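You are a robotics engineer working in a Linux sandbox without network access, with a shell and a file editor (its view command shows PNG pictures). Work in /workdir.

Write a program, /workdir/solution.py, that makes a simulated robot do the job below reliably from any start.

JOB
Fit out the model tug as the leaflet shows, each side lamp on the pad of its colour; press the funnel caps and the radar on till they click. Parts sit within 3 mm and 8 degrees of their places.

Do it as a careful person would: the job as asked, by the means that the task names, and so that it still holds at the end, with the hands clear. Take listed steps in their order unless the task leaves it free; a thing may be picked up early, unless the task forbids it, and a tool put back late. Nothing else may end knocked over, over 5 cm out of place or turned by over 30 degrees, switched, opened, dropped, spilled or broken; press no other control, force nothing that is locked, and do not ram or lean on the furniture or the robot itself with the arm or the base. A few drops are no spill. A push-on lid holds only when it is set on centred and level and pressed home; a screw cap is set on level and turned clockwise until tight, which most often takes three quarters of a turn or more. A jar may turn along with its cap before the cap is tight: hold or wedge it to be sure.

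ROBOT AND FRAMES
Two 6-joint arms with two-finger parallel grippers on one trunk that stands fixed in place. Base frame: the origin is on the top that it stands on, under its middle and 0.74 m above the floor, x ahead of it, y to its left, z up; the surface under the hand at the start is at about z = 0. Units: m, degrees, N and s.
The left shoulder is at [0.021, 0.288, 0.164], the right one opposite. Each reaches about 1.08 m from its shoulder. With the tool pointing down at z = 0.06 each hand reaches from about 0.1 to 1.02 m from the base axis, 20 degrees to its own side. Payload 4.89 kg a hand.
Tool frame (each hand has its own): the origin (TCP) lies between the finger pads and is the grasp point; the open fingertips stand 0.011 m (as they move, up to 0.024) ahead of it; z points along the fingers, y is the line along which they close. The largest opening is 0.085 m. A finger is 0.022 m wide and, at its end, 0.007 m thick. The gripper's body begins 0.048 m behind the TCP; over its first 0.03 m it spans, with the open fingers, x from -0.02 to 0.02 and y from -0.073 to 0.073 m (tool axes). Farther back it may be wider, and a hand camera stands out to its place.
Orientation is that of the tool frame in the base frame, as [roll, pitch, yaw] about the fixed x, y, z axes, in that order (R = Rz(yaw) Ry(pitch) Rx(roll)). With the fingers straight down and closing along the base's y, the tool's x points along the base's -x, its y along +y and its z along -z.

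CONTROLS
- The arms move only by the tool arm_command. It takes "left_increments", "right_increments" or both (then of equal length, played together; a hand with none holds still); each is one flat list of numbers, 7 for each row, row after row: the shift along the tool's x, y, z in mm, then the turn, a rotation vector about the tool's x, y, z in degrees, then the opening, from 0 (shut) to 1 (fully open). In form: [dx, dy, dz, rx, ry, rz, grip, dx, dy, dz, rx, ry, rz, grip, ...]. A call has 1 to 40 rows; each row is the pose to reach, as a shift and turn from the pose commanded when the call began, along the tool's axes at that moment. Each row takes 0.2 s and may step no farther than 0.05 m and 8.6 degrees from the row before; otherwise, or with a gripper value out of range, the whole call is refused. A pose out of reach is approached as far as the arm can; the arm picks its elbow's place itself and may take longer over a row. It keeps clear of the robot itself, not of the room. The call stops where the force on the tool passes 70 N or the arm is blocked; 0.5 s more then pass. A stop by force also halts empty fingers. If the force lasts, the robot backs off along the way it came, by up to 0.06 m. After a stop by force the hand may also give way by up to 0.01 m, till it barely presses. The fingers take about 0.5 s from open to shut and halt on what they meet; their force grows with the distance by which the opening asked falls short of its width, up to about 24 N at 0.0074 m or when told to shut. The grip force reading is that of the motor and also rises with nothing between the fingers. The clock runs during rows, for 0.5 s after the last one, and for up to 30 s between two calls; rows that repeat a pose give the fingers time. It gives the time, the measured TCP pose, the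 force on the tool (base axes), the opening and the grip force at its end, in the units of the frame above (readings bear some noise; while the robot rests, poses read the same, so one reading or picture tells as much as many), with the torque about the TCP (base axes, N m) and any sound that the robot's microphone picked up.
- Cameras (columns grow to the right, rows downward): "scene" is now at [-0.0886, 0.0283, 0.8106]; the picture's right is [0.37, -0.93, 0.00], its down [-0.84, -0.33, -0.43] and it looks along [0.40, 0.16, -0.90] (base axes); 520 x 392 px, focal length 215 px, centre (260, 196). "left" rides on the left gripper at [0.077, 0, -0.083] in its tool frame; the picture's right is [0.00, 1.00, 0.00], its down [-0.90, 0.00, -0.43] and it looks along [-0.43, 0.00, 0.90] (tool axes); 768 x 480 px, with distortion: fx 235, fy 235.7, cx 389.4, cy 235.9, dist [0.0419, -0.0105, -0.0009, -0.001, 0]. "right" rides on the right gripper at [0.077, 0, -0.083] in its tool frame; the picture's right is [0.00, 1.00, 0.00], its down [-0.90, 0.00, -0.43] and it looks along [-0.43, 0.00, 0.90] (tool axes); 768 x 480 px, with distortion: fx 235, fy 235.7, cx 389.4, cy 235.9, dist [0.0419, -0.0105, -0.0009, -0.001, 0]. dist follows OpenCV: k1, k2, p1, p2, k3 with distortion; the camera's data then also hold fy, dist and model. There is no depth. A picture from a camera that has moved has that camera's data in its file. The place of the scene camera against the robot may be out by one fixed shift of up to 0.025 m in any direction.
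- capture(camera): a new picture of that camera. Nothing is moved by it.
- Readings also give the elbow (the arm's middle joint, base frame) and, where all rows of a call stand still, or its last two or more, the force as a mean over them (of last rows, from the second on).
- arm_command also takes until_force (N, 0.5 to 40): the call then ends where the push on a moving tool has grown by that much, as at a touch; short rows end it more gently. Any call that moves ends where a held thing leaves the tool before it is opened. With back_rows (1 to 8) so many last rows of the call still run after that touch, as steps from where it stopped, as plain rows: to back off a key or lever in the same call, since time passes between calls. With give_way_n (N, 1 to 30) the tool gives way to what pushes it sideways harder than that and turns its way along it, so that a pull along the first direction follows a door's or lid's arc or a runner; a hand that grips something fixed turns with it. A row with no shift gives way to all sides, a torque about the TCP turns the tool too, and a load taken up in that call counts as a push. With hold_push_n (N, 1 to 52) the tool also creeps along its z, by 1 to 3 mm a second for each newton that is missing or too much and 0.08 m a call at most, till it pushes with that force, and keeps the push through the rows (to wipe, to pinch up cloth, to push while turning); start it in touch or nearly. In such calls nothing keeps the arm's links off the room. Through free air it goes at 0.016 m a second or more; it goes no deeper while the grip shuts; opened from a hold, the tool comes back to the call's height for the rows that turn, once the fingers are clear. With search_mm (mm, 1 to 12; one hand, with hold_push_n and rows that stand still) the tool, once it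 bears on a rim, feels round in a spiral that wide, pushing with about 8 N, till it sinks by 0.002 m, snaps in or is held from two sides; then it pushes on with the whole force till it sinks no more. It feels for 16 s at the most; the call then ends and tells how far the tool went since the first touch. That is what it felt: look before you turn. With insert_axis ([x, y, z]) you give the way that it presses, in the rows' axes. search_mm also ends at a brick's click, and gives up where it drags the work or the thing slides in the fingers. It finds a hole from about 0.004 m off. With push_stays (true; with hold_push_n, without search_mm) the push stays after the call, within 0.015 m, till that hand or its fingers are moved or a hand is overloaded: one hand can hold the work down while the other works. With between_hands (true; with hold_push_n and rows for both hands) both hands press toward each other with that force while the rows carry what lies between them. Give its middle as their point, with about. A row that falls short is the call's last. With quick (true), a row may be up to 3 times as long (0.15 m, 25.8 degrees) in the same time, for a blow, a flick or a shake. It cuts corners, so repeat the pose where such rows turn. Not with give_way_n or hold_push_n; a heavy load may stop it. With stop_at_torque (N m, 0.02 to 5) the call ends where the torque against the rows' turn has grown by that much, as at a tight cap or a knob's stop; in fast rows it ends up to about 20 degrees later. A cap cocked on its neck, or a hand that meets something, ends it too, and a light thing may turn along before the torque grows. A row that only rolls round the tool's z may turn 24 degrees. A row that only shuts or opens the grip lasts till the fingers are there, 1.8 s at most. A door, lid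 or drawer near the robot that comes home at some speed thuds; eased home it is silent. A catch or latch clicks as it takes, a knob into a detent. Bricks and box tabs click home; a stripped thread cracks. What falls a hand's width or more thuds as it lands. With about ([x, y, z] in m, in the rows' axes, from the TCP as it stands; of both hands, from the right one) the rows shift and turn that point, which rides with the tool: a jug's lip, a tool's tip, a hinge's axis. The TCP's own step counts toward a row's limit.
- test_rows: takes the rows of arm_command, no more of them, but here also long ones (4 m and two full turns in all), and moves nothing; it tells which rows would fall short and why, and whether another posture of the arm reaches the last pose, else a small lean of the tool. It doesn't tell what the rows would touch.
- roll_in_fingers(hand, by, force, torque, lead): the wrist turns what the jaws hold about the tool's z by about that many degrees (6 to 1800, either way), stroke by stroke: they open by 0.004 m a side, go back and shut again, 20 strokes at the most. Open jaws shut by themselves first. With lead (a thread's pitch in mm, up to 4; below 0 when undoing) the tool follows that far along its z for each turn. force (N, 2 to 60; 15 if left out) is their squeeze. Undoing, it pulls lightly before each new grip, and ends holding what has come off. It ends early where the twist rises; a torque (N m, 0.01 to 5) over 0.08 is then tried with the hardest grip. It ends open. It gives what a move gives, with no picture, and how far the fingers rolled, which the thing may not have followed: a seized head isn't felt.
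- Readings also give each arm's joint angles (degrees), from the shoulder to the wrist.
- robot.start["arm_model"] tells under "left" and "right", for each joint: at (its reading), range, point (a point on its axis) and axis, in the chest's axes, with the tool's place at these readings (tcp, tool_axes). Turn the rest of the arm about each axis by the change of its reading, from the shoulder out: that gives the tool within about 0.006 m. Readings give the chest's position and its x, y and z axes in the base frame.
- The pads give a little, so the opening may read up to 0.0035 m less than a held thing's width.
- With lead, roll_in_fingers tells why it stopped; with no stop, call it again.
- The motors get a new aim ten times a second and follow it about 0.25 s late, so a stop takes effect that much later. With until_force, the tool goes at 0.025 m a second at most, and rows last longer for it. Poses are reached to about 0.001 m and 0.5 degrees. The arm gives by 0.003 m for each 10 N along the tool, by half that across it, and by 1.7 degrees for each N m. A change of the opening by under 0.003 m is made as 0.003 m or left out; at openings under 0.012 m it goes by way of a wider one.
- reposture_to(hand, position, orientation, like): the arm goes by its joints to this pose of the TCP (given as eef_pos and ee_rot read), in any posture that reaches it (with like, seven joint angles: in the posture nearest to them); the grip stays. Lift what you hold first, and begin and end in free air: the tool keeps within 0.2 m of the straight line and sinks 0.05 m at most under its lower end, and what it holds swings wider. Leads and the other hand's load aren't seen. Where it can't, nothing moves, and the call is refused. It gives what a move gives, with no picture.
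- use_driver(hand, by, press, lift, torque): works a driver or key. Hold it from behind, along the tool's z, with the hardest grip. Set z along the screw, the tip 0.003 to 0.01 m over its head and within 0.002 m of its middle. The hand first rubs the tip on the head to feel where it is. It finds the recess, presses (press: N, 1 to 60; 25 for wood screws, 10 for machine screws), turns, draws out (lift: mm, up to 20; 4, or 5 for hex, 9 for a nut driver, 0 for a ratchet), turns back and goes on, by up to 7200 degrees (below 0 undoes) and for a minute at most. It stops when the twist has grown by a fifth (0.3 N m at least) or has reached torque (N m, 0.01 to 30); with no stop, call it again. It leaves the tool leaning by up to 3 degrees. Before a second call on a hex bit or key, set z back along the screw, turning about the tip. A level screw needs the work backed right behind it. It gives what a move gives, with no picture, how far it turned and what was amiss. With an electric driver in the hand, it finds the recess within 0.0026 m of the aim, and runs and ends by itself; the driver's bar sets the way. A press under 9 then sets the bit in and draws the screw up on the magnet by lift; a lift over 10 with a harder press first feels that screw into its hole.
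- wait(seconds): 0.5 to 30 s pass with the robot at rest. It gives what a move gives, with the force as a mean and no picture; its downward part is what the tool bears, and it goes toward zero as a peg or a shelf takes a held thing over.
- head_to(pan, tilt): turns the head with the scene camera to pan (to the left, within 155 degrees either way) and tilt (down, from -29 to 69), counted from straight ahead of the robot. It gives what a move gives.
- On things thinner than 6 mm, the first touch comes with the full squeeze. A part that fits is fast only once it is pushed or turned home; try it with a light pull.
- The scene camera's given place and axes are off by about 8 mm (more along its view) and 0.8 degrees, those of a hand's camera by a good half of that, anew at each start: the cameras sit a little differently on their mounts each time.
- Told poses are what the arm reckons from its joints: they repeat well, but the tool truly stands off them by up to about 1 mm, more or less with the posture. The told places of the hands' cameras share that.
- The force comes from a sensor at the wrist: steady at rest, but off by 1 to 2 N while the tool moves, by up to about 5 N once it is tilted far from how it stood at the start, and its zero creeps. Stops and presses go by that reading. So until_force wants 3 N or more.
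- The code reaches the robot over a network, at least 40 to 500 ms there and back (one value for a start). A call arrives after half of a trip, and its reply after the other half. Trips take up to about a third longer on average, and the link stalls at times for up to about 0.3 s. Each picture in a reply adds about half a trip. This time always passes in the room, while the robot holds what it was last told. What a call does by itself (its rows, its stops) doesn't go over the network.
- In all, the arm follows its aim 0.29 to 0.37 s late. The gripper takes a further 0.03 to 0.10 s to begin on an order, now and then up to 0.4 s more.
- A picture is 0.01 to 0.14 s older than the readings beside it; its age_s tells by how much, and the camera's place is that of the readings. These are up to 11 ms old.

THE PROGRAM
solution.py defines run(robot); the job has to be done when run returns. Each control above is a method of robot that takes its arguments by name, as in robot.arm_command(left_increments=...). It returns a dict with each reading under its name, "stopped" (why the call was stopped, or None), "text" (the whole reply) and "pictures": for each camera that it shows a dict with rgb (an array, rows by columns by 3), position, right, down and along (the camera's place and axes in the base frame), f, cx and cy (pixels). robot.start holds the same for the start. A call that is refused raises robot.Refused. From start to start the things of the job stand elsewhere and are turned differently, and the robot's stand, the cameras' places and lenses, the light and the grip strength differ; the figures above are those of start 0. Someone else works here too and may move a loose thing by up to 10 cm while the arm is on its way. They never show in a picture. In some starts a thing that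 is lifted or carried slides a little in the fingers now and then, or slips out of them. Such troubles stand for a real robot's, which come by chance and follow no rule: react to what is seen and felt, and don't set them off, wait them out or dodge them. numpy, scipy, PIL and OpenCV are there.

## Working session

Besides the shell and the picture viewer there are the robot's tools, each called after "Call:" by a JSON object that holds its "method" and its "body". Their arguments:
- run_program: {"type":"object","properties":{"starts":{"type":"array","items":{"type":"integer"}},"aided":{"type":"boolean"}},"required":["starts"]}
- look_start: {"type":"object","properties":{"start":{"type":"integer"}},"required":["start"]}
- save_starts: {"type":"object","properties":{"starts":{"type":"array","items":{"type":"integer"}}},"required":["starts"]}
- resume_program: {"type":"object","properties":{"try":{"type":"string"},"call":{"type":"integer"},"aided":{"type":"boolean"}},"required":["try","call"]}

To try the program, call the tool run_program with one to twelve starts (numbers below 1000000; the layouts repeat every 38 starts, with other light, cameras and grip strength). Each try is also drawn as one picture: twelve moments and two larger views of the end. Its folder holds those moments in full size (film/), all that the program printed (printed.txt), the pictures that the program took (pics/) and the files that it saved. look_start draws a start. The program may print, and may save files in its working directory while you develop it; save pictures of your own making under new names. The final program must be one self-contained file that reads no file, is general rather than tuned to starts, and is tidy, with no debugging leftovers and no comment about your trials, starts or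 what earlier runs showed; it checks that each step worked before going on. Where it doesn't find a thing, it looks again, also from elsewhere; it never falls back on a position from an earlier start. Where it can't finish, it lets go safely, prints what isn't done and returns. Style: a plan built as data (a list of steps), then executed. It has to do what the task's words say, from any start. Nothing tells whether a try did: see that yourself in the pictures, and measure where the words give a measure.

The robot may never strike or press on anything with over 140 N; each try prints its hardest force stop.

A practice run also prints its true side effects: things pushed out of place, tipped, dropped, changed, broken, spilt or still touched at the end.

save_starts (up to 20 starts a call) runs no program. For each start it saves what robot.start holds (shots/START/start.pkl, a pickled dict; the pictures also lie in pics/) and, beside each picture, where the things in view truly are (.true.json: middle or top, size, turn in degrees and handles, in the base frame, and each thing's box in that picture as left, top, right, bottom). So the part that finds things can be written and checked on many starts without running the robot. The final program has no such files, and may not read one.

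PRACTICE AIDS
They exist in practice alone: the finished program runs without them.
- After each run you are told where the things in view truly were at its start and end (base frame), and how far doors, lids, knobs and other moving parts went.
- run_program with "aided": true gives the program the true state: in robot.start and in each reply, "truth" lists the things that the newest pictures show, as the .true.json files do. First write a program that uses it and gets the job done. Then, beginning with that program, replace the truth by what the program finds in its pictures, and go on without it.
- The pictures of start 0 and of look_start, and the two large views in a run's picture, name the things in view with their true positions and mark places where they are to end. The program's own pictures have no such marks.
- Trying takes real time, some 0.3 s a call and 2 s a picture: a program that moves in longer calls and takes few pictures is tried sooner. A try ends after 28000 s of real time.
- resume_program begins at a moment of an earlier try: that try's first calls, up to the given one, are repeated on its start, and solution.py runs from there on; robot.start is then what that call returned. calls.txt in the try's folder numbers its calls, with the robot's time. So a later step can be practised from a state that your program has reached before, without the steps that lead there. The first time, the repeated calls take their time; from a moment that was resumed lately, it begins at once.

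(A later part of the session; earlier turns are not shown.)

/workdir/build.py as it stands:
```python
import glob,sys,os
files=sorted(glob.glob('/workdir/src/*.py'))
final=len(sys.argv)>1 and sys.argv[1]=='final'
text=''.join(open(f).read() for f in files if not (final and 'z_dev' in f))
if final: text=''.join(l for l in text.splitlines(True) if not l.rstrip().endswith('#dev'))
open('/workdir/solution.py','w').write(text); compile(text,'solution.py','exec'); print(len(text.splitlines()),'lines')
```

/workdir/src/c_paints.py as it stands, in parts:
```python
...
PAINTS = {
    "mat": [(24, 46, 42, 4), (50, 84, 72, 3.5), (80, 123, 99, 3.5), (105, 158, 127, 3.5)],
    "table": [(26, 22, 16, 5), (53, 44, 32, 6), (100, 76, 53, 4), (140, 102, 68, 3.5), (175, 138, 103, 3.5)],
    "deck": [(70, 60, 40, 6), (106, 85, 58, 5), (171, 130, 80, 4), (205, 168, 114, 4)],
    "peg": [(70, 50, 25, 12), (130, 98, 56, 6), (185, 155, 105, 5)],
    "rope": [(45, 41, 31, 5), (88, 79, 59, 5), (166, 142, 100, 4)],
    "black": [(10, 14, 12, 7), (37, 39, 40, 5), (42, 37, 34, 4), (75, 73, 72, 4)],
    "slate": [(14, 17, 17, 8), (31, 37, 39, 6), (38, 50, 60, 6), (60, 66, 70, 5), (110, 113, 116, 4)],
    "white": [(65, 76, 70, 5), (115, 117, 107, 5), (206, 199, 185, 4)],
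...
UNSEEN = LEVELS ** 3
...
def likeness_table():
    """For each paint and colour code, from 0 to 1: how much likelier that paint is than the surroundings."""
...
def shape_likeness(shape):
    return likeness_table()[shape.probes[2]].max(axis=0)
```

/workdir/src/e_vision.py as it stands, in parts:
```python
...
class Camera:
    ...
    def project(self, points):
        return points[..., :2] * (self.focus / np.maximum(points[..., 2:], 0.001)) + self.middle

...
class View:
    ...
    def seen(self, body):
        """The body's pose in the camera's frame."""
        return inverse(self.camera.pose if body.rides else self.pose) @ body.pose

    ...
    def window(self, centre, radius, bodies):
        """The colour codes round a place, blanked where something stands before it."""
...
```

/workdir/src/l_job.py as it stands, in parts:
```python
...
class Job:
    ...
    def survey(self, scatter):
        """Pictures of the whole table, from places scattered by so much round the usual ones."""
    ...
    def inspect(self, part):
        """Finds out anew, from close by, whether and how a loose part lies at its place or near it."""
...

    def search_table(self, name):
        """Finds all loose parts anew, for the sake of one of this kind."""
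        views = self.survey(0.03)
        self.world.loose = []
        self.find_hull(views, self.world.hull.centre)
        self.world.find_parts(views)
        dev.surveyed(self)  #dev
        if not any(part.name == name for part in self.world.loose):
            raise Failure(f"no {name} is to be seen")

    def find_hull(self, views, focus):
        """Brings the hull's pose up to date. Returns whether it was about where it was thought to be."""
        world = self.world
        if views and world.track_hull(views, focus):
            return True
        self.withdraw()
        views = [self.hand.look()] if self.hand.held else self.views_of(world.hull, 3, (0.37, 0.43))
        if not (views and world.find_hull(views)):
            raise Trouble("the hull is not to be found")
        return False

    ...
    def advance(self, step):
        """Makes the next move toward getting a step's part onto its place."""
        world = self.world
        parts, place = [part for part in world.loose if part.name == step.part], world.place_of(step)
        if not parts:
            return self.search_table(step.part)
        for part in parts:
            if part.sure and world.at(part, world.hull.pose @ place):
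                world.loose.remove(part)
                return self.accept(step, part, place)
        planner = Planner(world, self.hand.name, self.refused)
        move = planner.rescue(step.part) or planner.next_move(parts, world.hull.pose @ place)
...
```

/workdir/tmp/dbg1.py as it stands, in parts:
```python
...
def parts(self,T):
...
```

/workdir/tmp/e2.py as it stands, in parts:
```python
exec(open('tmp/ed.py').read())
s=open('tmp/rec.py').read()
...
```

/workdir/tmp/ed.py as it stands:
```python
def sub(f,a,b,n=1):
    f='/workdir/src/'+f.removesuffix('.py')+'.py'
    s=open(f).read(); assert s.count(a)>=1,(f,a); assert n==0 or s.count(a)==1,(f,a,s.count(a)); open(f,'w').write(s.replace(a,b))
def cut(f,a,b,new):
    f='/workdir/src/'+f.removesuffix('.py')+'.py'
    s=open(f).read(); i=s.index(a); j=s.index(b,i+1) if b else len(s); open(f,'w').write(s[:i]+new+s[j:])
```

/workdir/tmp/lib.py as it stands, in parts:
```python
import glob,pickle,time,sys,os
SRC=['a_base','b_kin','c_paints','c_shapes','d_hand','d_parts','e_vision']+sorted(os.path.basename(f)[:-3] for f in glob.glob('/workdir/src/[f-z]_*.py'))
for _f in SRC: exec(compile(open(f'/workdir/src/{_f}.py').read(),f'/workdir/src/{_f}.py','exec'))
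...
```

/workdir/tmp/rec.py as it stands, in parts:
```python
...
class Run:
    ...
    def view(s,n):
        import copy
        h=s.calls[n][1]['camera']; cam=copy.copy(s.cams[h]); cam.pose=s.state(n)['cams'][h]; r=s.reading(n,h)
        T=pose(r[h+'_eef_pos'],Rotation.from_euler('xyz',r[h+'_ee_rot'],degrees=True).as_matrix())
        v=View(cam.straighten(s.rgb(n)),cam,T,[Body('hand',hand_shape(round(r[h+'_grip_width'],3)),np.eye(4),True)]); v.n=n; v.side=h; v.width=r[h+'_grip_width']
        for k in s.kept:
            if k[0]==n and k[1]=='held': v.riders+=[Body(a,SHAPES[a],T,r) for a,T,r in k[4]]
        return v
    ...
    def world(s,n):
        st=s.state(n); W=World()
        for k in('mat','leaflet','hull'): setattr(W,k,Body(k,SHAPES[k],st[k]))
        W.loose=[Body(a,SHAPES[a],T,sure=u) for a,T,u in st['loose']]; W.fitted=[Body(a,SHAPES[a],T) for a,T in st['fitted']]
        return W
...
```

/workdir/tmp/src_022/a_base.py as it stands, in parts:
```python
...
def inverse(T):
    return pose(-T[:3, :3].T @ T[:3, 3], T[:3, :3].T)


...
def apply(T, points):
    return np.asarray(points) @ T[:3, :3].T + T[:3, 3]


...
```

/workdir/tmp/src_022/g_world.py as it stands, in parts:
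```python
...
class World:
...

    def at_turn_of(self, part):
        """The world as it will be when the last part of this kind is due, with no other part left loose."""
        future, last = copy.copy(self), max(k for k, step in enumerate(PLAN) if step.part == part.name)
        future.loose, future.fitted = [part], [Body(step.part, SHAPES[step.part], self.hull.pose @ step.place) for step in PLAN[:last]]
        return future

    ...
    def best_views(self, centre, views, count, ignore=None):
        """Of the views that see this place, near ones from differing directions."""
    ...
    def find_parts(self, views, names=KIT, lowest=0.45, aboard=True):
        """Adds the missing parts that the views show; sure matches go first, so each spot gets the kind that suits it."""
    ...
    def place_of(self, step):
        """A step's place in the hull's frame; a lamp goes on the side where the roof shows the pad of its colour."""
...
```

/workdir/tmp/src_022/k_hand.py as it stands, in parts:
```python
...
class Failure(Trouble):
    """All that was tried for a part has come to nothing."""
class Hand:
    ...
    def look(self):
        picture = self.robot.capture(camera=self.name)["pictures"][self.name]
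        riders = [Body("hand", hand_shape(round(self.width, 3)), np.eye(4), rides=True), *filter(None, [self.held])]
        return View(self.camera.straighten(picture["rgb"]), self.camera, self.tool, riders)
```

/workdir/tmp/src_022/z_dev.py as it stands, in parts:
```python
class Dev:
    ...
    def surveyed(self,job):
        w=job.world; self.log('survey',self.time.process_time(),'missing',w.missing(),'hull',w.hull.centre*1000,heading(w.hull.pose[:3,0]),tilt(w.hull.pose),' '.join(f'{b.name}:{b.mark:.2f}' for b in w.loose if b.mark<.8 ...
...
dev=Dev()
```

View /workdir/tmp/o.png

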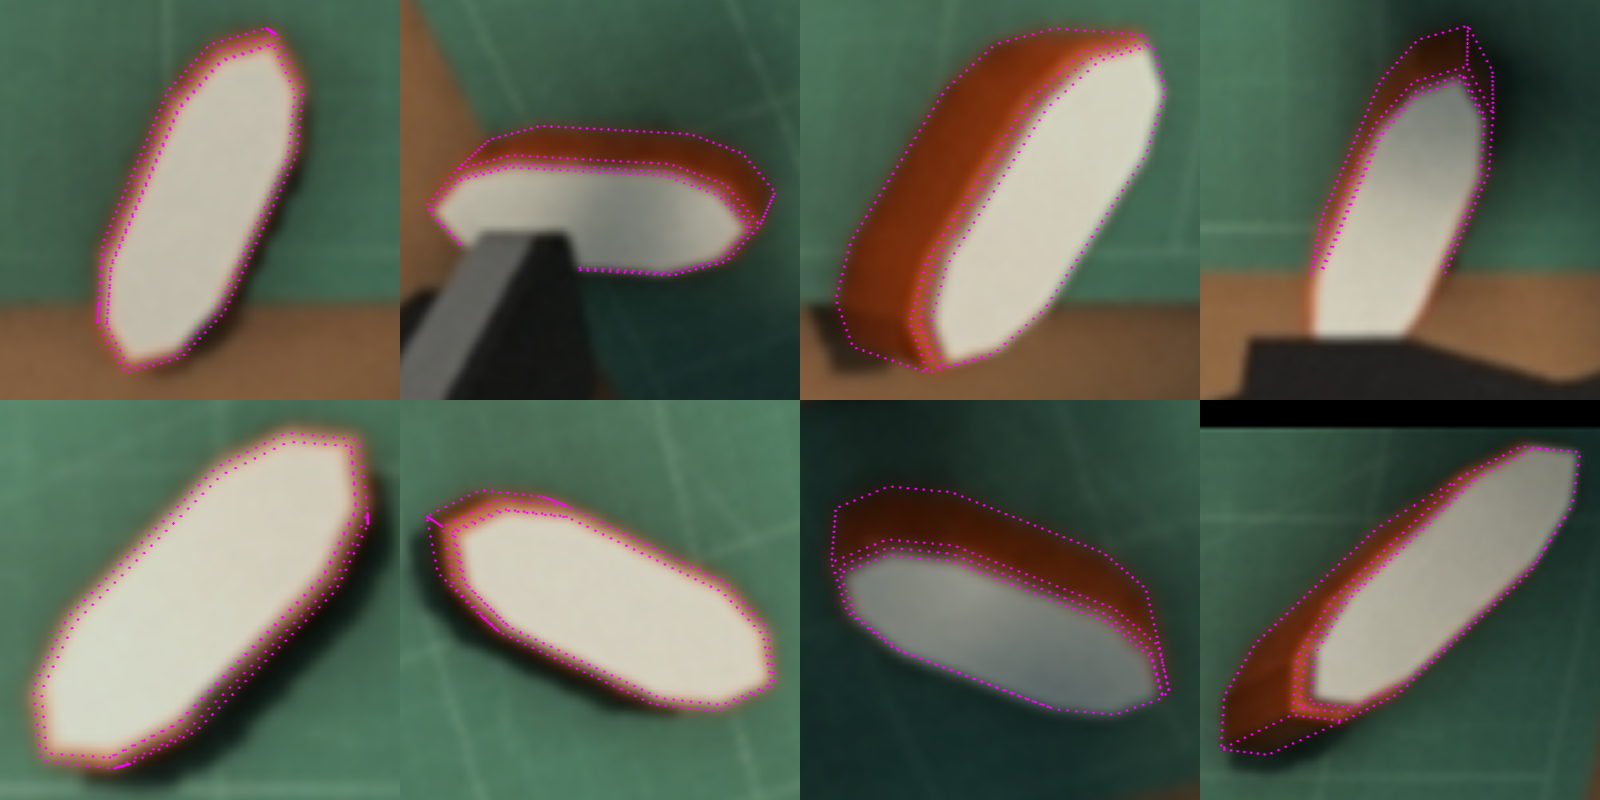

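```bash
cd /workdir && export OMP_NUM_THREADS=1 && cat > tmp/b2.py <<'E'
exec(open('tmp/rec.py').read())
R=Run('022_start240/'); n0=R.states[0]['n']; ns=[n for n in range(1,n0+1) if R.calls[n][0]=='capture']; V=[R.view(n) for n in ns[2:]]; W=R.world(n0)
b=[b for b in W.loose if b.name=='work boat'][0]; bv=W.best_views(b.centre,V,4,b); W.loose.remove(b)
skin,shell,paints=b.shape.probes; print(paints,[list(PAINTS)[p] for p in paints],np.bincount(skin[:,6].astype(int)))
for v in bv[:2]:
    codes=v.window(b.centre,.05,W.bodies); T=v.seen(b); eye=inverse(T)[:3,3]
    def at(P): u,w=np.rint(v.camera.project(apply(T,P))).astype(int).T; return codes[w,u]
    f=np.maximum(np.einsum('ij,ij->i',eye-skin[:,:3],skin[:,3:6]),0); c=at(skin[:,:3]); L=likeness_table()[skin[:,6].astype(int),c]
    for p in np.unique(skin[:,6]): m=skin[:,6]==p; print(p,f[m].sum()/f.sum(),(f*L)[m].sum()/f[m].sum(),(c[m]==UNSEEN).mean())
    a=np.einsum('ij,ij->i',eye-shell[:,:3],shell[:,6:9]);bb=np.einsum('ij,ij->i',eye-shell[:,:3],shell[:,9:12]); o=(a*bb<0)*shell[:,12]; c=at(shell[:,:3]); print('out',(o>0).sum(),(o*shape_likeness(b.shape)[c]).sum()/o.sum(),(c==UNSEEN).mean())
E
python3 tmp/b2.py
```

```text
[7, 10] ['white', 'orange'] [  0   0   0   0   0   0   0  71   0   0 169]
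7.0 0.770969012221977 0.9011982806154785 0.0
10.0 0.22903098777802308 0.12642645784807774 0.0
out 20 0.42754725 0.0
7.0 0.7593030251770386 0.9300258836023045 0.0
10.0 0.24069697482296135 0.3432531425891101 0.0
out 20 0.34016943 0.0
```

```bash
cd /workdir && export OMP_NUM_THREADS=1 && cat > tmp/e1.py <<'E'
exec(open('tmp/ed.py').read())
sub('c_paints','(60, 66, 70, 5), (110, 113, 116, 4)]','(60, 66, 70, 5), (88, 87, 82, 4), (110, 113, 116, 4)]')
cut('l_job','    def search_table(self, name):','    def find_hull(self, views, focus):','''    def search_table(self, name):
        """Finds all loose parts anew, for the sake of one of this kind; failing a good match, a faint one gets a close look."""
        world, views = self.world, self.survey(0.03)
        world.loose = []
        self.find_hull(views, world.hull.centre)
        world.find_parts(views)
        dev.surveyed(self)  #dev
        if not world.parts(name):
            world.find_parts(views, [name], 0.25)
            for part in world.parts(name):
                self.inspect(part)
        if not world.parts(name):
            raise Failure(f"no {name} is to be seen")

''')
sub('l_job','parts, place = [part for part in world.loose if part.name == step.part], world.place_of(step)','parts, place = world.parts(step.part), world.place_of(step)')
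sub('g_world','''    def at_turn_of(self, part):''','''    def parts(self, name):
        """The loose parts of this kind."""
        return [part for part in self.loose if part.name == name]

    def at_turn_of(self, part):''')
E
python3 tmp/e1.py; cat src/j_plan.py src/i_moves.py; grep -n "does not\|TROUBLE\|inspect" runs/022_start235/log.txt runs/022_start245/log.txt | cut -c1-200
```

```text
# ---------------------------------------------------------------- the plan

@dataclass(frozen=True)
class Step:
    """A part, the seat of its foot in the hull's frame (mm), whether it has to click, and the colour of its pad."""
    part: str
    seat: tuple
    click: bool = False
    pad: str = None

    @property
    def place(self):
        return pose(np.array(self.seat) * MM)


# In the leaflet's order.
PLAN = [
    Step("bollard", (-148, 22, 66)), Step("bollard", (-148, -22, 66)),
    Step("bollard", (108, 27, 66)), Step("bollard", (108, -27, 66)), Step("capstan", (140, 0, 66)),
    Step("work boat", (-112, 0, 66)), Step("winch", (-66, 0, 66)),
    Step("deckhouse", (22, 0, 66)),
    Step("funnel", (-16, 15, 93.8)), Step("funnel", (-16, -15, 93.8)), Step("wheelhouse", (51, 0, 93.8)),
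    Step("funnel cap", (-16, 15, 133.5), click=True), Step("funnel cap", (-16, -15, 133.5), click=True), Step("roof", (51, 0, 123.6)),
    Step("searchlight", (72, 0, 135.4)),
    Step("green lamp", (51, -21, 135.5), pad="green"), Step("red lamp", (51, 21, 135.5), pad="red"),
    Step("mast", (32, 0, 135.4)),
    Step("radar", (32, 0, 190.4), click=True),
]


# ---------------------------------------------------------------- choosing grasps

@dataclass(frozen=True)
class Grip:
    """Pads that close along the part's y, turned by one of the yaws, on a point, and reach past it by depth; in mm.

    They stay above the floor, a height in the part's frame."""
    yaws: tuple
    width: float
    point: tuple
    depth: float
    penalty: float = 0
    floor: float = 0


def by_pegs(top, *places):
    return [Grip(ANY, 6, (x, y, top + 5.5), 4, 2 + np.hypot(x, y) / 20, top + 0.5) for x, y in places]


ANY, ACROSS, ALONG = tuple(range(0, 360, 15)), (0, 180), (90, 270)
GRIPS = {
    "bollard": [Grip(ANY, 15.8, (0, 0, 18), 14)],
    "capstan": [Grip(ANY, 22, (0, 0, 22), 16)],
    "work boat": [Grip(ALONG, 24, (0, y, 9), 7, abs(y) / 10) for y in (0, 10, -10, 19, -19)],
    "winch": [Grip(ACROSS, 42, (0, 0, 7), 5), Grip(ALONG, 28, (0, 0, 7), 5)],
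    "deckhouse": [Grip(ACROSS, 58, (x, 0, 16), 12, abs(x) / 25) for x in (0, 25, -25)],
    "funnel": [Grip(ANY, 22, (0, 0, 24), 12)],
    "wheelhouse": [Grip(ACROSS, 46, (-2, 0, 16), 12), Grip(ALONG, 49, (0.5, 0, 16), 12, 0.5)],
    "funnel cap": [Grip(ANY, 22.8, (0, 0, 7), 5.5)],
    "roof": [Grip(ACROSS, 58, (-2, 0, 7), 5.5), Grip(ALONG, 62, (1, 0, 7), 5.5, 0.5)],
    "searchlight": [Grip(ACROSS, 14, (0, 0, 17), 12), Grip(ALONG, 14, (0, 0, 17), 12, 1)],
    "red lamp": [Grip(ANY, 12.8, (0, 0, 11), 7)],
    "green lamp": [Grip(ANY, 12.8, (0, 0, 11), 7)],
    "mast": [Grip(ANY, 17.3, (0, 0, 9), 6), Grip(ANY, 18.2, (0, 0, 53.5), 9, 2)],
    "radar": [Grip(ACROSS, 37.6, (0, 0, 16.5), 10), Grip(ALONG, 16, (0, 0, 7), 5.5, 0.5)],
}
# Grips that serve only to fetch a part out of a corner or to stand it up.
SPARE_GRIPS = {"deckhouse": by_pegs(27.8, (16, 0), (42, 0), (-38, 15), (-38, -15)), "wheelhouse": by_pegs(29.8, (12, 0), (-12, 0)),
               "roof": by_pegs(11.8, (21, 0), (-19, 0), (0, 21), (0, -21)), "work boat": [Grip(ACROSS, 66, (0, 0, 11), 7, 3)],
               "funnel cap": [Grip(ANY, 22.8, (0, 0, 10), 5.5, 1.5)],
               **{lamp: [Grip(ANY, 12.8, (0, 0, z), 6, 1) for z in (13, 15)] for lamp in ("red lamp", "green lamp")}}
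LET_GO, TIP_ROOM = 0.007, 0.0011
TIGHT = 4  # a move that costs more than this has little room
# Leans of the tool against a part's axis, to fit it and to stand it up.
FITTING, RIGHTING = (0, 12, -12, 25, -25), (-35, -28, -20, 33, 40, 47, 55, 62, 70)


@dataclass(frozen=True)
class Move:
    """How a hand takes a part, by which way it comes and leaves, and where it sets the part down."""
    hand: str
    part: Body
    tool: np.ndarray  # in the part's frame
    width: float
    opening: float = WIDEST
    way: np.ndarray = None
    goal: np.ndarray = None
    final: bool = False
    cost: float = 0


def cheapest(options, *stages):
    """The lowest total cost among (cost, option) pairs and its option. Each stage adds to the cost and fills the option in."""
    heap = sorted((cost, k, 0, option) for k, (cost, option) in enumerate(options) if cost < np.inf)
    while heap:
        cost, k, done, option = heapq.heappop(heap)
        if done == len(stages):
            return cost + 0.1 * done, option
        extra, option = stages[done](option)
        if extra < np.inf:
            heapq.heappush(heap, (cost + extra - 0.1, k, done + 1, option))
    return np.inf, None


def standoff(part, T):
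    """How far from a part at the pose T a hand stops to look, with its fingers clear of it."""
    return max(0.055, np.ptp(apply(T, part.shape.corners)[:, 2]) + 0.02)


def corridor(T, way):
    return [shifted(T, way * share) for share in (0, 0.2, 0.5, 1)]


def at_rest(shape, rotation):
    """The pose in which a shape, so turned, rests on the origin."""
    return pose(-rotation @ shape.centre * (1, 1, 0) - UP * (shape.corners @ rotation[2]).min(), rotation)


def finger_corners(*openings):
    return np.vstack([hand_boxes(round(opening, 3))[2][:FINGER_CORNERS] for opening in openings])


def pinch(points):
    """Where pads, their tips at z = 0, meet these points: middle, width and how askew; None if they would slide off."""
    wide, inner = (points[(np.abs(points[:, 0]) < 0.0105 - margin) & (points[:, 2] < -margin)] for margin in (0, 0.002))
    if len(inner) < 10 or max(wide[:, 1].max() - inner[:, 1].max(), inner[:, 1].min() - wide[:, 1].min()) > 0.0008:
        return None
    low, high = wide[:, 1].min(), wide[:, 1].max()
    one, other = (wide[np.abs(wide[:, 1] - side) < 0.0005][:, ::2] for side in (low, high))
    return ((low + high) / 2, high - low, cKDTree(one).query(other)[0].min() / (high - low)) if 0.008 < high - low < 0.075 else None


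class Planner:
    def __init__(self, world, active, refused):
        self.world, self.active, self.refused = world, active, refused
        self.spaces = {hand: Space(world, side) for hand, side in SIDES.items()}
        self.grounds = [world.ground(aboard) for aboard in (False, True)]

    def posture_cost(self, hand, T):
        """More for a leaning tool, a wound wrist or a stretched arm; infinite out of reach and where a move went wrong before."""
        q = joints_for(T, SIDES[hand])
        if q is None or any(hand == name and distance(T, other) < 0.015 and twist(T, other) < 10 for name, other in self.refused):
            return np.inf
        return ((180 - tilt(T)) / 50) ** 2 + (q[5] / 220) ** 4 + max(0, 1 - q[2] / 70) + max(0, 3 - q[2] / 10)

    def heights(self, part, points):
        """How far sets of points are above the ground on which the part lies."""
        return (points[..., 2] - self.grounds[bool(part.centre[2] > ABOARD)](points)).min(axis=-1)

    def grasps(self, part, grips, leans):
        """(cost, tool in the part's frame, width) for these grips, each as deep as the floor allows."""
        level = heading(part.pose[2, :3])
        for grip in grips:
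            width, depths, yaws = grip.width * MM, np.arange(grip.depth, 2.9, -0.5), np.add(grip.yaws, level * (part.name in ROUND))
            if tilt(part.pose) > 45:
                yaws = [yaw for yaw in (level, level + 180) if np.abs(wrap(yaws - yaw)).min() < 20]
            for yaw, lean in itertools.product(yaws, leans):
                centred = tool_down(np.array(grip.point) * MM, yaw, lean)
                asides = (0,) if lean == 0 else (0, 4, -4, 7.5, -7.5) if grip.floor else (0, 4, -4)
                for aside in asides if (part.pose @ centred)[2, 2] < -0.3 else ():
                    shifts = np.c_[np.full(len(depths), aside), 0 * depths, depths - fingertip_z(width) / MM] * MM
                    corners = apply(centred, finger_corners(width) + shifts[:, None])
                    free = np.minimum(corners[..., 2].min(axis=1) - grip.floor * MM, self.heights(part, apply(part.pose, corners))) > TIP_ROOM
                    if free.any():
                        cost = grip.penalty + 0.05 * abs(aside) + 4 * (1 / depths[free.argmax()] - 1 / grip.depth)
                        yield cost, centred @ pose(shifts[free.argmax()]), width

    def pinches(self, part):
        """(cost, tool in the part's frame, width) for any pinch from above that will hold, for a part that none of its grips can take."""
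        surface, reach = np.r_[part.shape.skin[:, :3], part.shape.edges[:, :3]], min(0.7 * part.shape.radius, 0.016)
        yaws = np.add(ANY, heading(self.world.mat.pose[:3, 0]))
        for yaw, lean, roll, aside in itertools.product(yaws, (0, 20, -20, 38), (0, 14, -14), np.linspace(-reach, reach, 7)):
            centred = tool_down(part.centre, yaw, lean, roll) @ pose((aside, 0, 0))
            points = apply(inverse(centred) @ part.pose, surface)
            points = points[np.abs(points[:, 0]) < 0.011]
            for depth in np.arange(0.008, points[:, 2].min(initial=0) + 0.003, -0.0012):
                if contact := pinch(points - (0, 0, depth)):
                    middle, width, askew = contact
                    T = centred @ pose((0, middle, depth - fingertip_z(width)))
                    if askew < 0.3 and self.heights(part, apply(T, finger_corners(width, width + 0.01))) > TIP_ROOM:
                        yield 4 * askew + np.hypot(aside, middle) / reach - 100 * depth, inverse(part.pose) @ T, width
                        break

    def move(self, part, grasps, goals, level=None):
        """The cheapest move with one of the grasps to one of the (cost, pose) goals, or None. Level is that of a seat."""
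        foot, settings = apply(part.pose, part.shape.corners)[:, 2].min(), {}
        occupied, vacated = ({hand: Space(self.world, side, *state) for hand, side in SIDES.items()}
                             for state in ((None, foot if foot > 0.03 else None), (part, level)))

        def taking(move):
            T = part.pose @ move.tool
            ways = standoff(part, part.pose) * unit(np.array([UP - T[:3, 1] * T[2, 1], -T[:3, 2]]))
            choices = itertools.product(np.minimum(move.width + np.array([0.018, 0.01]), WIDEST), ways)
            return cheapest([(0.1 * k, replace(move, opening=opening, way=way)) for k, (opening, way) in enumerate(choices)],
                            lambda choice: (occupied[choice.hand].cost(corridor(T, choice.way), choice.opening), choice))

        def setting(move):
            def clearance(T):
                return vacated[move.hand].cost(corridor(T, UP * standoff(part, T @ inverse(move.tool))), move.width + LET_GO), T

            spun = part.name in ROUND and tilt(goals[0][1]) < 45
            tool = turn("z", -heading(move.tool[:3, 1])) @ move.tool if spun else move.tool
            key = move.hand, move.width, tuple(tool.round(5).ravel())
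            if key not in settings:
                settings[key] = cheapest([(cost + self.posture_cost(move.hand, goal @ tool), goal @ tool) for cost, goal in goals], clearance)
            cost, end = settings[key]
            return cost, None if end is None else replace(move, goal=end @ inverse(move.tool), final=level is not None)

        def leaving(move):
            space, held = vacated[move.hand], Body(part.name, part.shape, inverse(move.tool), rides=True)
            return 0 if space.route(shifted(part.pose @ move.tool, move.way), space.middle, move.opening, held) else np.inf, move

        total, move = cheapest([(cost + self.posture_cost(hand, part.pose @ tool) + 0.3 * (hand != self.active), Move(hand, part, tool, width))
                                for cost, tool, width in grasps for hand in SIDES], taking, setting, leaving)
        return move and replace(move, cost=total)

    def free_places(self, part):
        """(cost, pose) for some spots on the mat with room all round, the roomiest and nearest, at the turns that fit."""
        spots = apply(self.world.mat.pose, [T[:3, 3] for T in grid(range(-100, 101, 20), range(-340, 341, 20), (MAT_HEIGHT / MM,))])
        space, halves = Space(self.world, 1, part), np.ptp(part.shape.corners, axis=0) * (0.5, 0.5, 2)
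        room = np.minimum(cKDTree(space.points[:, :2]).query(spots[:, :2])[0], space.room_gaps(spots) - 0.03) - halves[:2].min()
        costs = 0.04 / np.maximum(room, 0.001) + 2 * np.linalg.norm(spots - part.centre, axis=1) + 5 * spots[:, 1] ** 2
        chosen = []
        for k in np.argsort(costs):
            if all(np.linalg.norm(spots[k] - other) > 0.05 for _, other in chosen):
                chosen.append((costs[k], spots[k]))
        places = [(cost - chosen[0][0], pose(spot, rot("z", spin))) for cost, spot in chosen[:10] for spin in ANY[::2]]
        gaps = [box_gap(apply(inverse(T), space.points), part.shape.centre, halves) for _, T in places]
        return [(cost + 2 * (1 - gap / FAR), T) for (cost, T), gap in zip(places, gaps)
                if gap > 0.006 and self.world.off_mat(apply(T, part.shape.corners)).max() < 0]

    def onto(self, part, seat):
        """The move of a standing part straight to its seat."""
        spins = ANY if part.name in ROUND else ACROSS if part.name in TWO_WAY else (0,)
        grasps = self.grasps(part, GRIPS[part.name], FITTING) if tilt(part.pose) < 45 else []
        return self.move(part, grasps, [(0, seat @ turn("z", spin)) for spin in spins], seat[2, 3])

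    def stand_up(self, part):
        """The move that stands the part upright on a free spot."""
        grips = GRIPS[part.name] + SPARE_GRIPS.get(part.name, [])
        return self.move(part, self.grasps(part, grips, FITTING + RIGHTING), self.free_places(part))

    def unload(self, hand, tool, held):
        """Where a hand can set down what it holds: standing if it is held so, else as it hangs."""
        part, space = replace(held, pose=tool @ held.pose), self.spaces[hand]
        resting = np.eye(4) if tilt(part.pose) < 45 else at_rest(part.shape, part.pose[:3, :3])
        goals = [(cost + self.posture_cost(hand, T @ resting @ inverse(held.pose)), T @ resting) for cost, T in self.free_places(part)]
        return cheapest(goals, lambda goal: (min(9, space.cost(corridor(goal @ inverse(held.pose), 0.05 * UP), WIDEST / 2)), goal))[1]

    def shift(self, part):
        """The move that brings the part to a free spot, standing or lying level, and turned so that a hand can go on from there."""
        axis, standing = part.pose[:3, 2], tilt(part.pose) < 45
        flat = rot("z", 180 - heading(axis)) @ part.pose[:3, :3]
        resting = at_rest(part.shape, np.eye(3) if standing else turn_onto(flat[:, 2], np.array([-1.0, 0, 0])) @ flat)
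        next_grasp = tool_down((0, 0, 0.025), 0, 0 if standing else -28)
        goals = [(cost + min(self.posture_cost(hand, place @ next_grasp) + space.cost([place @ next_grasp], 0.04)
                             for hand, space in self.spaces.items()), place @ resting) for cost, place in self.free_places(part)]
        return self.move(part, self.pinches(part), goals)

    def press(self, part, top):
        """The hand and the tool pose with which shut fingertips touch the top of a fitted part."""
        options = []
        for hand, yaw, lean in itertools.product(SIDES, ANY, FITTING):
            attitude = part.pose[:3, :3] @ tool_down((0, 0, 0), yaw, lean)[:3, :3]
            T = pose(top - attitude @ (0.008 * np.tanh(-10 * part.pose[:3, 2] @ attitude[:, 0]), 0, fingertip_z(0)), attitude)
            options.append((self.posture_cost(hand, T) + abs(lean) / 12 + 0.5 * (hand != self.active), (hand, T)))
        spaces = {hand: Space(self.world, side, part) for hand, side in SIDES.items()}
        return cheapest(options, lambda option: (min(9, spaces[option[0]].cost(corridor(option[1], 0.04 * UP), 0)), option))[1]

    def rescue(self, due):
        """The move that fetches out a part which the growing tug would shut in before its turn, or None."""
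        for part, planning in itertools.product(self.world.loose, (Planner.stand_up, Planner.shift)):
            if part.name != due and not part.can_wait:
                later = planning(Planner(self.world.at_turn_of(part), self.active, []), part)
                now = None if later and later.cost < TIGHT else planning(self, part)
                if now and (later is None or now.cost < later.cost - 1.5):
                    return now
                part.can_wait = later is not None
        return None

    def next_move(self, parts, seat):
        """The next move toward getting one of these like parts onto the seat, be it only to clear a neighbour away; or None."""
        parts = sorted(parts, key=lambda part: tilt(part.pose) / 30 - SIDES.get(self.active, 0) * part.centre[1])
        neighbours = [other for other in self.world.loose if other not in parts and
                      any(np.linalg.norm(other.centre - part.centre) < other.shape.radius + part.shape.radius + 0.04 for part in parts)]
        moves = itertools.chain((self.onto(part, seat) for part in parts),
                                *(map(planning, group) for group in (parts, neighbours) for planning in (self.stand_up, self.shift)))
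        return next(filter(None, moves), None)
runs/022_start235/log.txt:77:139 281s inspect work boat 0.84 0.17 [1.0 0.1 0.7 6.7 4.1 -179.5] 3.59
runs/022_start235/log.txt:93:164 329s inspect winch 0.78 0.15 [-0.7 0.2 0.3 0.4 1.0 0.6] 29.96
runs/022_start235/log.txt:109:190 387s inspect deckhouse 1.29 0.42 [-0.2 0.0 0.5 0.0 0.1 -0.0] 0.02
runs/022_start235/log.txt:157:254 510s inspect wheelhouse 1.08 0.28 [-0.0 -0.5 0.3 -0.1 0.2 0.3] 0.18
runs/022_start235/log.txt:160:257 518s TROUBLE the wheelhouse does not show where it was
runs/022_start235/log.txt:162:263 529s inspect wheelhouse
runs/022_start235/log.txt:164:270 552s inspect wheelhouse 0.87 0.28 [-0.2 -0.2 -0.2 -0.4 0.2 0.0] 0.53
runs/022_start235/log.txt:180:294 598s inspect funnel cap 1.08 0.27 [0.2 0.3 0.1 0.9 0.3 -20.6] 0.67
runs/022_start235/log.txt:198:322 656s inspect funnel cap 1.00 0.26 [-0.2 -0.4 0.3 -2.3 0.2 -169.6] 28.30
runs/022_start235/log.txt:216:353 721s inspect roof 1.04 0.25 [-0.1 -0.3 0.4 -0.1 -0.2 -0.1] 0.20
runs/022_start235/log.txt:232:378 774s inspect searchlight 0.99 0.23 [0.5 0.5 -0.1 1.4 -0.5 -1.8] 1.52
runs/022_start235/log.txt:249:403 824s inspect green lamp 0.99 0.20 [0.1 -0.8 0.0 -3.1 -0.4 25.0] 1.01
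runs/022_start235/log.txt:295:465 956s inspect radar 1.14 0.26 [0.3 0.3 -0.0 -0.0 0.3 0.6] 88.63
runs/022_start235/log.txt:303:485 1000s inspect radar 1.11 0.25 [-1.0 -0.1 0.4 -2.8 0.7 -179.1] 88.35
runs/022_start245/log.txt:8:49 108s TROUBLE the bollard does not show where it was
runs/022_start245/log.txt:10:56 122s inspect bollard
runs/022_start245/log.txt:82:149 271s inspect work boat 0.63 0.13 [3.0 0.1 3.3 12.2 0.5 -179.5] 7.77
runs/022_start245/log.txt:99:176 321s inspect winch 0.74 0.19 [-0.6 -0.6 0.3 0.1 1.3 -0.0] 21.31
runs/022_start245/log.txt:106:185 336s TROUBLE the part slipped out of the fingers
runs/022_start245/log.txt:107:194 351s inspect winch 0.25 0.01 [28.8 3.3 17.4 -66.1 -102.9 -39.9] 117.89
runs/022_start245/log.txt:109:201 392s inspect winch 0.82 0.25 [-1.9 0.5 1.7 2.9 11.9 -3.4] 124.23
runs/022_start245/log.txt:114:207 421s TROUBLE the fingers did not close on the winch as they should
runs/022_start245/log.txt:116:216 456s inspect winch 0.83 0.21 [-4.0 2.3 -1.9 2.6 27.5 15.2] 122.19
runs/022_start245/log.txt:124:237 506s inspect winch 0.98 0.15 [-0.2 -1.4 -2.4 -0.7 -9.4 -178.5] 96.19
runs/022_start245/log.txt:133:259 552s inspect winch 0.90 0.17 [0.1 0.2 -0.7 0.6 -5.9 179.9] 93.51
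runs/022_start245/log.txt:141:280 598s inspect winch 0.85 0.15 [-0.1 -0.6 -1.3 1.2 7.2 179.8] 94.64
runs/022_start245/log.txt:164:322 680s inspect deckhouse 1.13 0.37 [-4.9 -0.5 -0.3 -0.4 0.1 2.6] 0.07
runs/022_start245/log.txt:208:383 780s inspect wheelhouse 1.15 0.32 [0.3 0.0 -0.7 0.2 0.2 -0.3] 0.22
runs/022_start245/log.txt:224:409 833s inspect funnel cap 1.12 0.30 [0.7 0.2 0.4 -0.7 -0.7 104.1] 0.79
runs/022_start245/log.txt:259:460 926s inspect roof 1.19 0.34 [0.0 -0.1 0.1 -0.2 -0.4 0.0] 0.45
runs/022_start245/log.txt:279:498 1008s inspect searchlight 1.00 0.29 [0.2 -0.9 0.1 -1.0 -0.4 1.2] 88.51
runs/022_start245/log.txt:287:518 1048s inspect searchlight 1.12 0.29 [0.4 -0.4 -0.4 -1.5 -1.2 0.4] 88.80
runs/022_start245/log.txt:353:609 1213s inspect radar 1.16 0.31 [0.3 1.6 -0.3 0.1 -1.3 11.5] 91.04
```

```bash
cd /workdir && sed -n 98,163p runs/022_start245/log.txt | cut -c1-170; sed -n 1,200p runs/022_start245/log.txt | grep -c .
```

```text
170 309s move winch final right at [338. 358.  19.] w42 tilt20 lean5>25 sure=False cost0.8
176 321s inspect winch 0.74 0.19 [-0.6 -0.6 0.3 0.1 1.3 -0.0] 21.31
176 321s move winch final right at [338. 358.  19.] w42 tilt21 lean4>25 sure=True cost0.8
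179 327s confirm 0.72 0.74 [0.3 -0.1 -0.1 -0.2 -0.7 -0.3]
181 332s at grasp [0.2 -0.5 -0.3 0.6 0.1 -0.2] [-0.3 0.4 0.3]
182 333s width 42.00 42.00 [-0.8 0.8 0.3]
183 333s settled 0.17 [-0.5 -0.3 0.1] [-1.3 -0.4 0.6]
185 336s REPLY stopped in row 4 (right hand): the held thing left the tool; the commanded pose is now the measured one ['stopped in row 4 (right hand): the held thing lef
185 336s TROUBLE the part slipped out of the fingers
194 351s inspect winch 0.25 0.01 [28.8 3.3 17.4 -66.1 -102.9 -39.9] 117.89
194 351s move winch aside right at [279. 355.  25.] w41 tilt125 lean14>24 sure=False cost1.6
201 392s inspect winch 0.82 0.25 [-1.9 0.5 1.7 2.9 11.9 -3.4] 124.23
201 392s move winch aside right at [279. 357.  24.] w41 tilt124 lean14>26 sure=True cost1.8
204 414s confirm 0.78 0.82 [-0.1 -0.1 -0.2 -0.4 0.4 -0.1]
206 419s at grasp [0.0 0.1 0.4 -0.1 -0.3 -0.2] [-0.5 0.7 -0.3]
207 421s width 28.00 40.62 [-0.4 0.5 0.1]
207 421s TROUBLE the fingers did not close on the winch as they should
209 424s move winch aside right at [280. 357.  24.] w45 tilt125 lean0>35 sure=False cost1.7
216 456s inspect winch 0.83 0.21 [-4.0 2.3 -1.9 2.6 27.5 15.2] 122.19
216 456s move winch aside right at [284. 354.  24.] w29 tilt122 lean0>32 sure=True cost1.1
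220 476s confirm 1.01 0.83 [-0.1 0.2 0.3 0.4 -0.4 0.8]
222 482s at grasp [-0.1 0.1 0.1 0.0 0.1 -0.1] [0.0 0.0 0.8]
223 483s width 28.40 29.38 [-0.1 0.5 1.8]
224 483s settled 0.25 [-0.3 0.5 -0.4] [-1.5 -1.3 2.4]
227 488s held 0.30 0.25 [-0.1 0.4 0.4 -1.9 0.2 0.2]
231 498s move winch aside right at [374. 195.  28.] w28 tilt90 lean43>47 sure=False cost2.9
237 506s inspect winch 0.98 0.15 [-0.2 -1.4 -2.4 -0.7 -9.4 -178.5] 96.19
237 506s move winch aside right at [374. 193.  28.] w28 tilt96 lean0>6 sure=True cost-0.2
240 517s confirm 1.16 0.98 [-0.3 -1.1 1.9 -5.7 0.9 -0.5]
242 518s confirm 1.17 0.98 [0.0 -0.2 -0.0 -0.6 0.1 0.1]
244 523s at grasp [-0.5 -0.0 0.2 -0.2 0.2 -0.2] [-0.3 0.5 0.2]
245 524s width 28.00 28.15 [-0.6 0.9 0.0]
246 524s settled 0.27 [-0.1 -0.0 -0.0] [0.2 0.4 0.2]
249 530s held 0.34 0.26 [0.0 -0.2 -0.0 -1.4 0.2 0.2]
253 539s move winch aside right at [375. -24.  29.] w31 tilt90 lean0>0 sure=False cost-0.3
259 552s inspect winch 0.90 0.17 [0.1 0.2 -0.7 0.6 -5.9 179.9] 93.51
259 552s move winch aside right at [375. -25.  28.] w28 tilt94 lean0>4 sure=True cost-0.3
263 568s confirm 1.19 0.90 [0.0 0.5 1.0 2.8 -0.2 -0.1]
265 573s at grasp [-0.2 0.8 0.3 -0.1 0.1 0.3] [-0.4 0.6 -0.2]
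266 574s width 28.00 28.10 [-0.6 0.9 0.2]
267 574s settled 0.28 [-0.0 -0.1 -0.3] [-0.3 -0.5 0.6]
270 579s held 0.31 0.25 [0.0 -0.0 -0.0 -0.1 0.1 0.0]
274 588s move winch aside right at [374. -84.  29.] w28 tilt90 lean55>35 sure=False cost2.1
280 598s inspect winch 0.85 0.15 [-0.1 -0.6 -1.3 1.2 7.2 179.8] 94.64
280 598s move winch aside right at [374. -85.  28.] w28 tilt95 lean60>35 sure=True cost3.9
284 613s confirm 0.98 0.85 [-0.2 -1.1 1.0 -4.5 0.7 0.1]
286 615s confirm 1.14 0.85 [0.0 0.0 0.1 -0.2 -0.4 -0.2]
288 620s at grasp [-0.1 -0.1 0.5 0.2 -0.0 -0.3] [0.6 0.0 1.1]
289 621s width 28.00 28.00 [0.8 0.1 0.9]
290 621s settled 0.20 [0.5 -0.0 -0.1] [0.1 -0.5 -0.2]
294 629s held 0.21 0.20 [0.1 0.2 -2.1 8.7 0.5 -0.4]
298 637s move winch final right at [374. -84.  24.] w42 tilt0 lean0>0 sure=True cost0.0
300 641s confirm 0.75 0.85 [0.5 0.8 -0.7 0.1 0.3 0.2]
302 646s at grasp [0.7 0.3 0.3 -0.1 -0.2 -0.0] [0.0 0.8 -0.1]
303 647s width 42.00 42.00 [0.0 0.4 -0.1]
304 647s settled 0.20 [-0.3 0.0 0.1] [0.2 -0.5 0.1]
307 654s held 0.15 0.19 [-0.1 0.0 -0.3 -0.2 1.9 0.2]
307 654s hull 0.22 [-0.6 -0.3 0.0 -0.0 0.2 -0.0]
309 656s held 0.19 0.19 [-0.1 -0.0 -0.2 0.1 0.4 -0.1]
309 656s hull 0.20 [0.2 0.5 -0.3 0.0 0.1 0.1]
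310 657s lined up [-0.1 -0.3 11.6]
311 661s lowered [0.1 -0.2 0.3]
314 664s hull 0.23 [-0.1 -0.8 0.2 -0.5 -0.2 -0.1]
314 664s sits winch 0.81 0.27 [-0.1 0.1 0.2 0.4 0.6 -0.3] [150.3 46.1 41.3 85.8]
314 664s STEP 7 deckhouse cpu 198.07 MB 248
314 664s move deckhouse final right at [213. 312.  26.] w58 tilt0 lean0>0 sure=False cost0.0
200
```

```bash
cd /workdir && python3 build.py && wc -l solution.py && python3 -c "import solution"
```

```text
2090 lines
2090 solution.py
```

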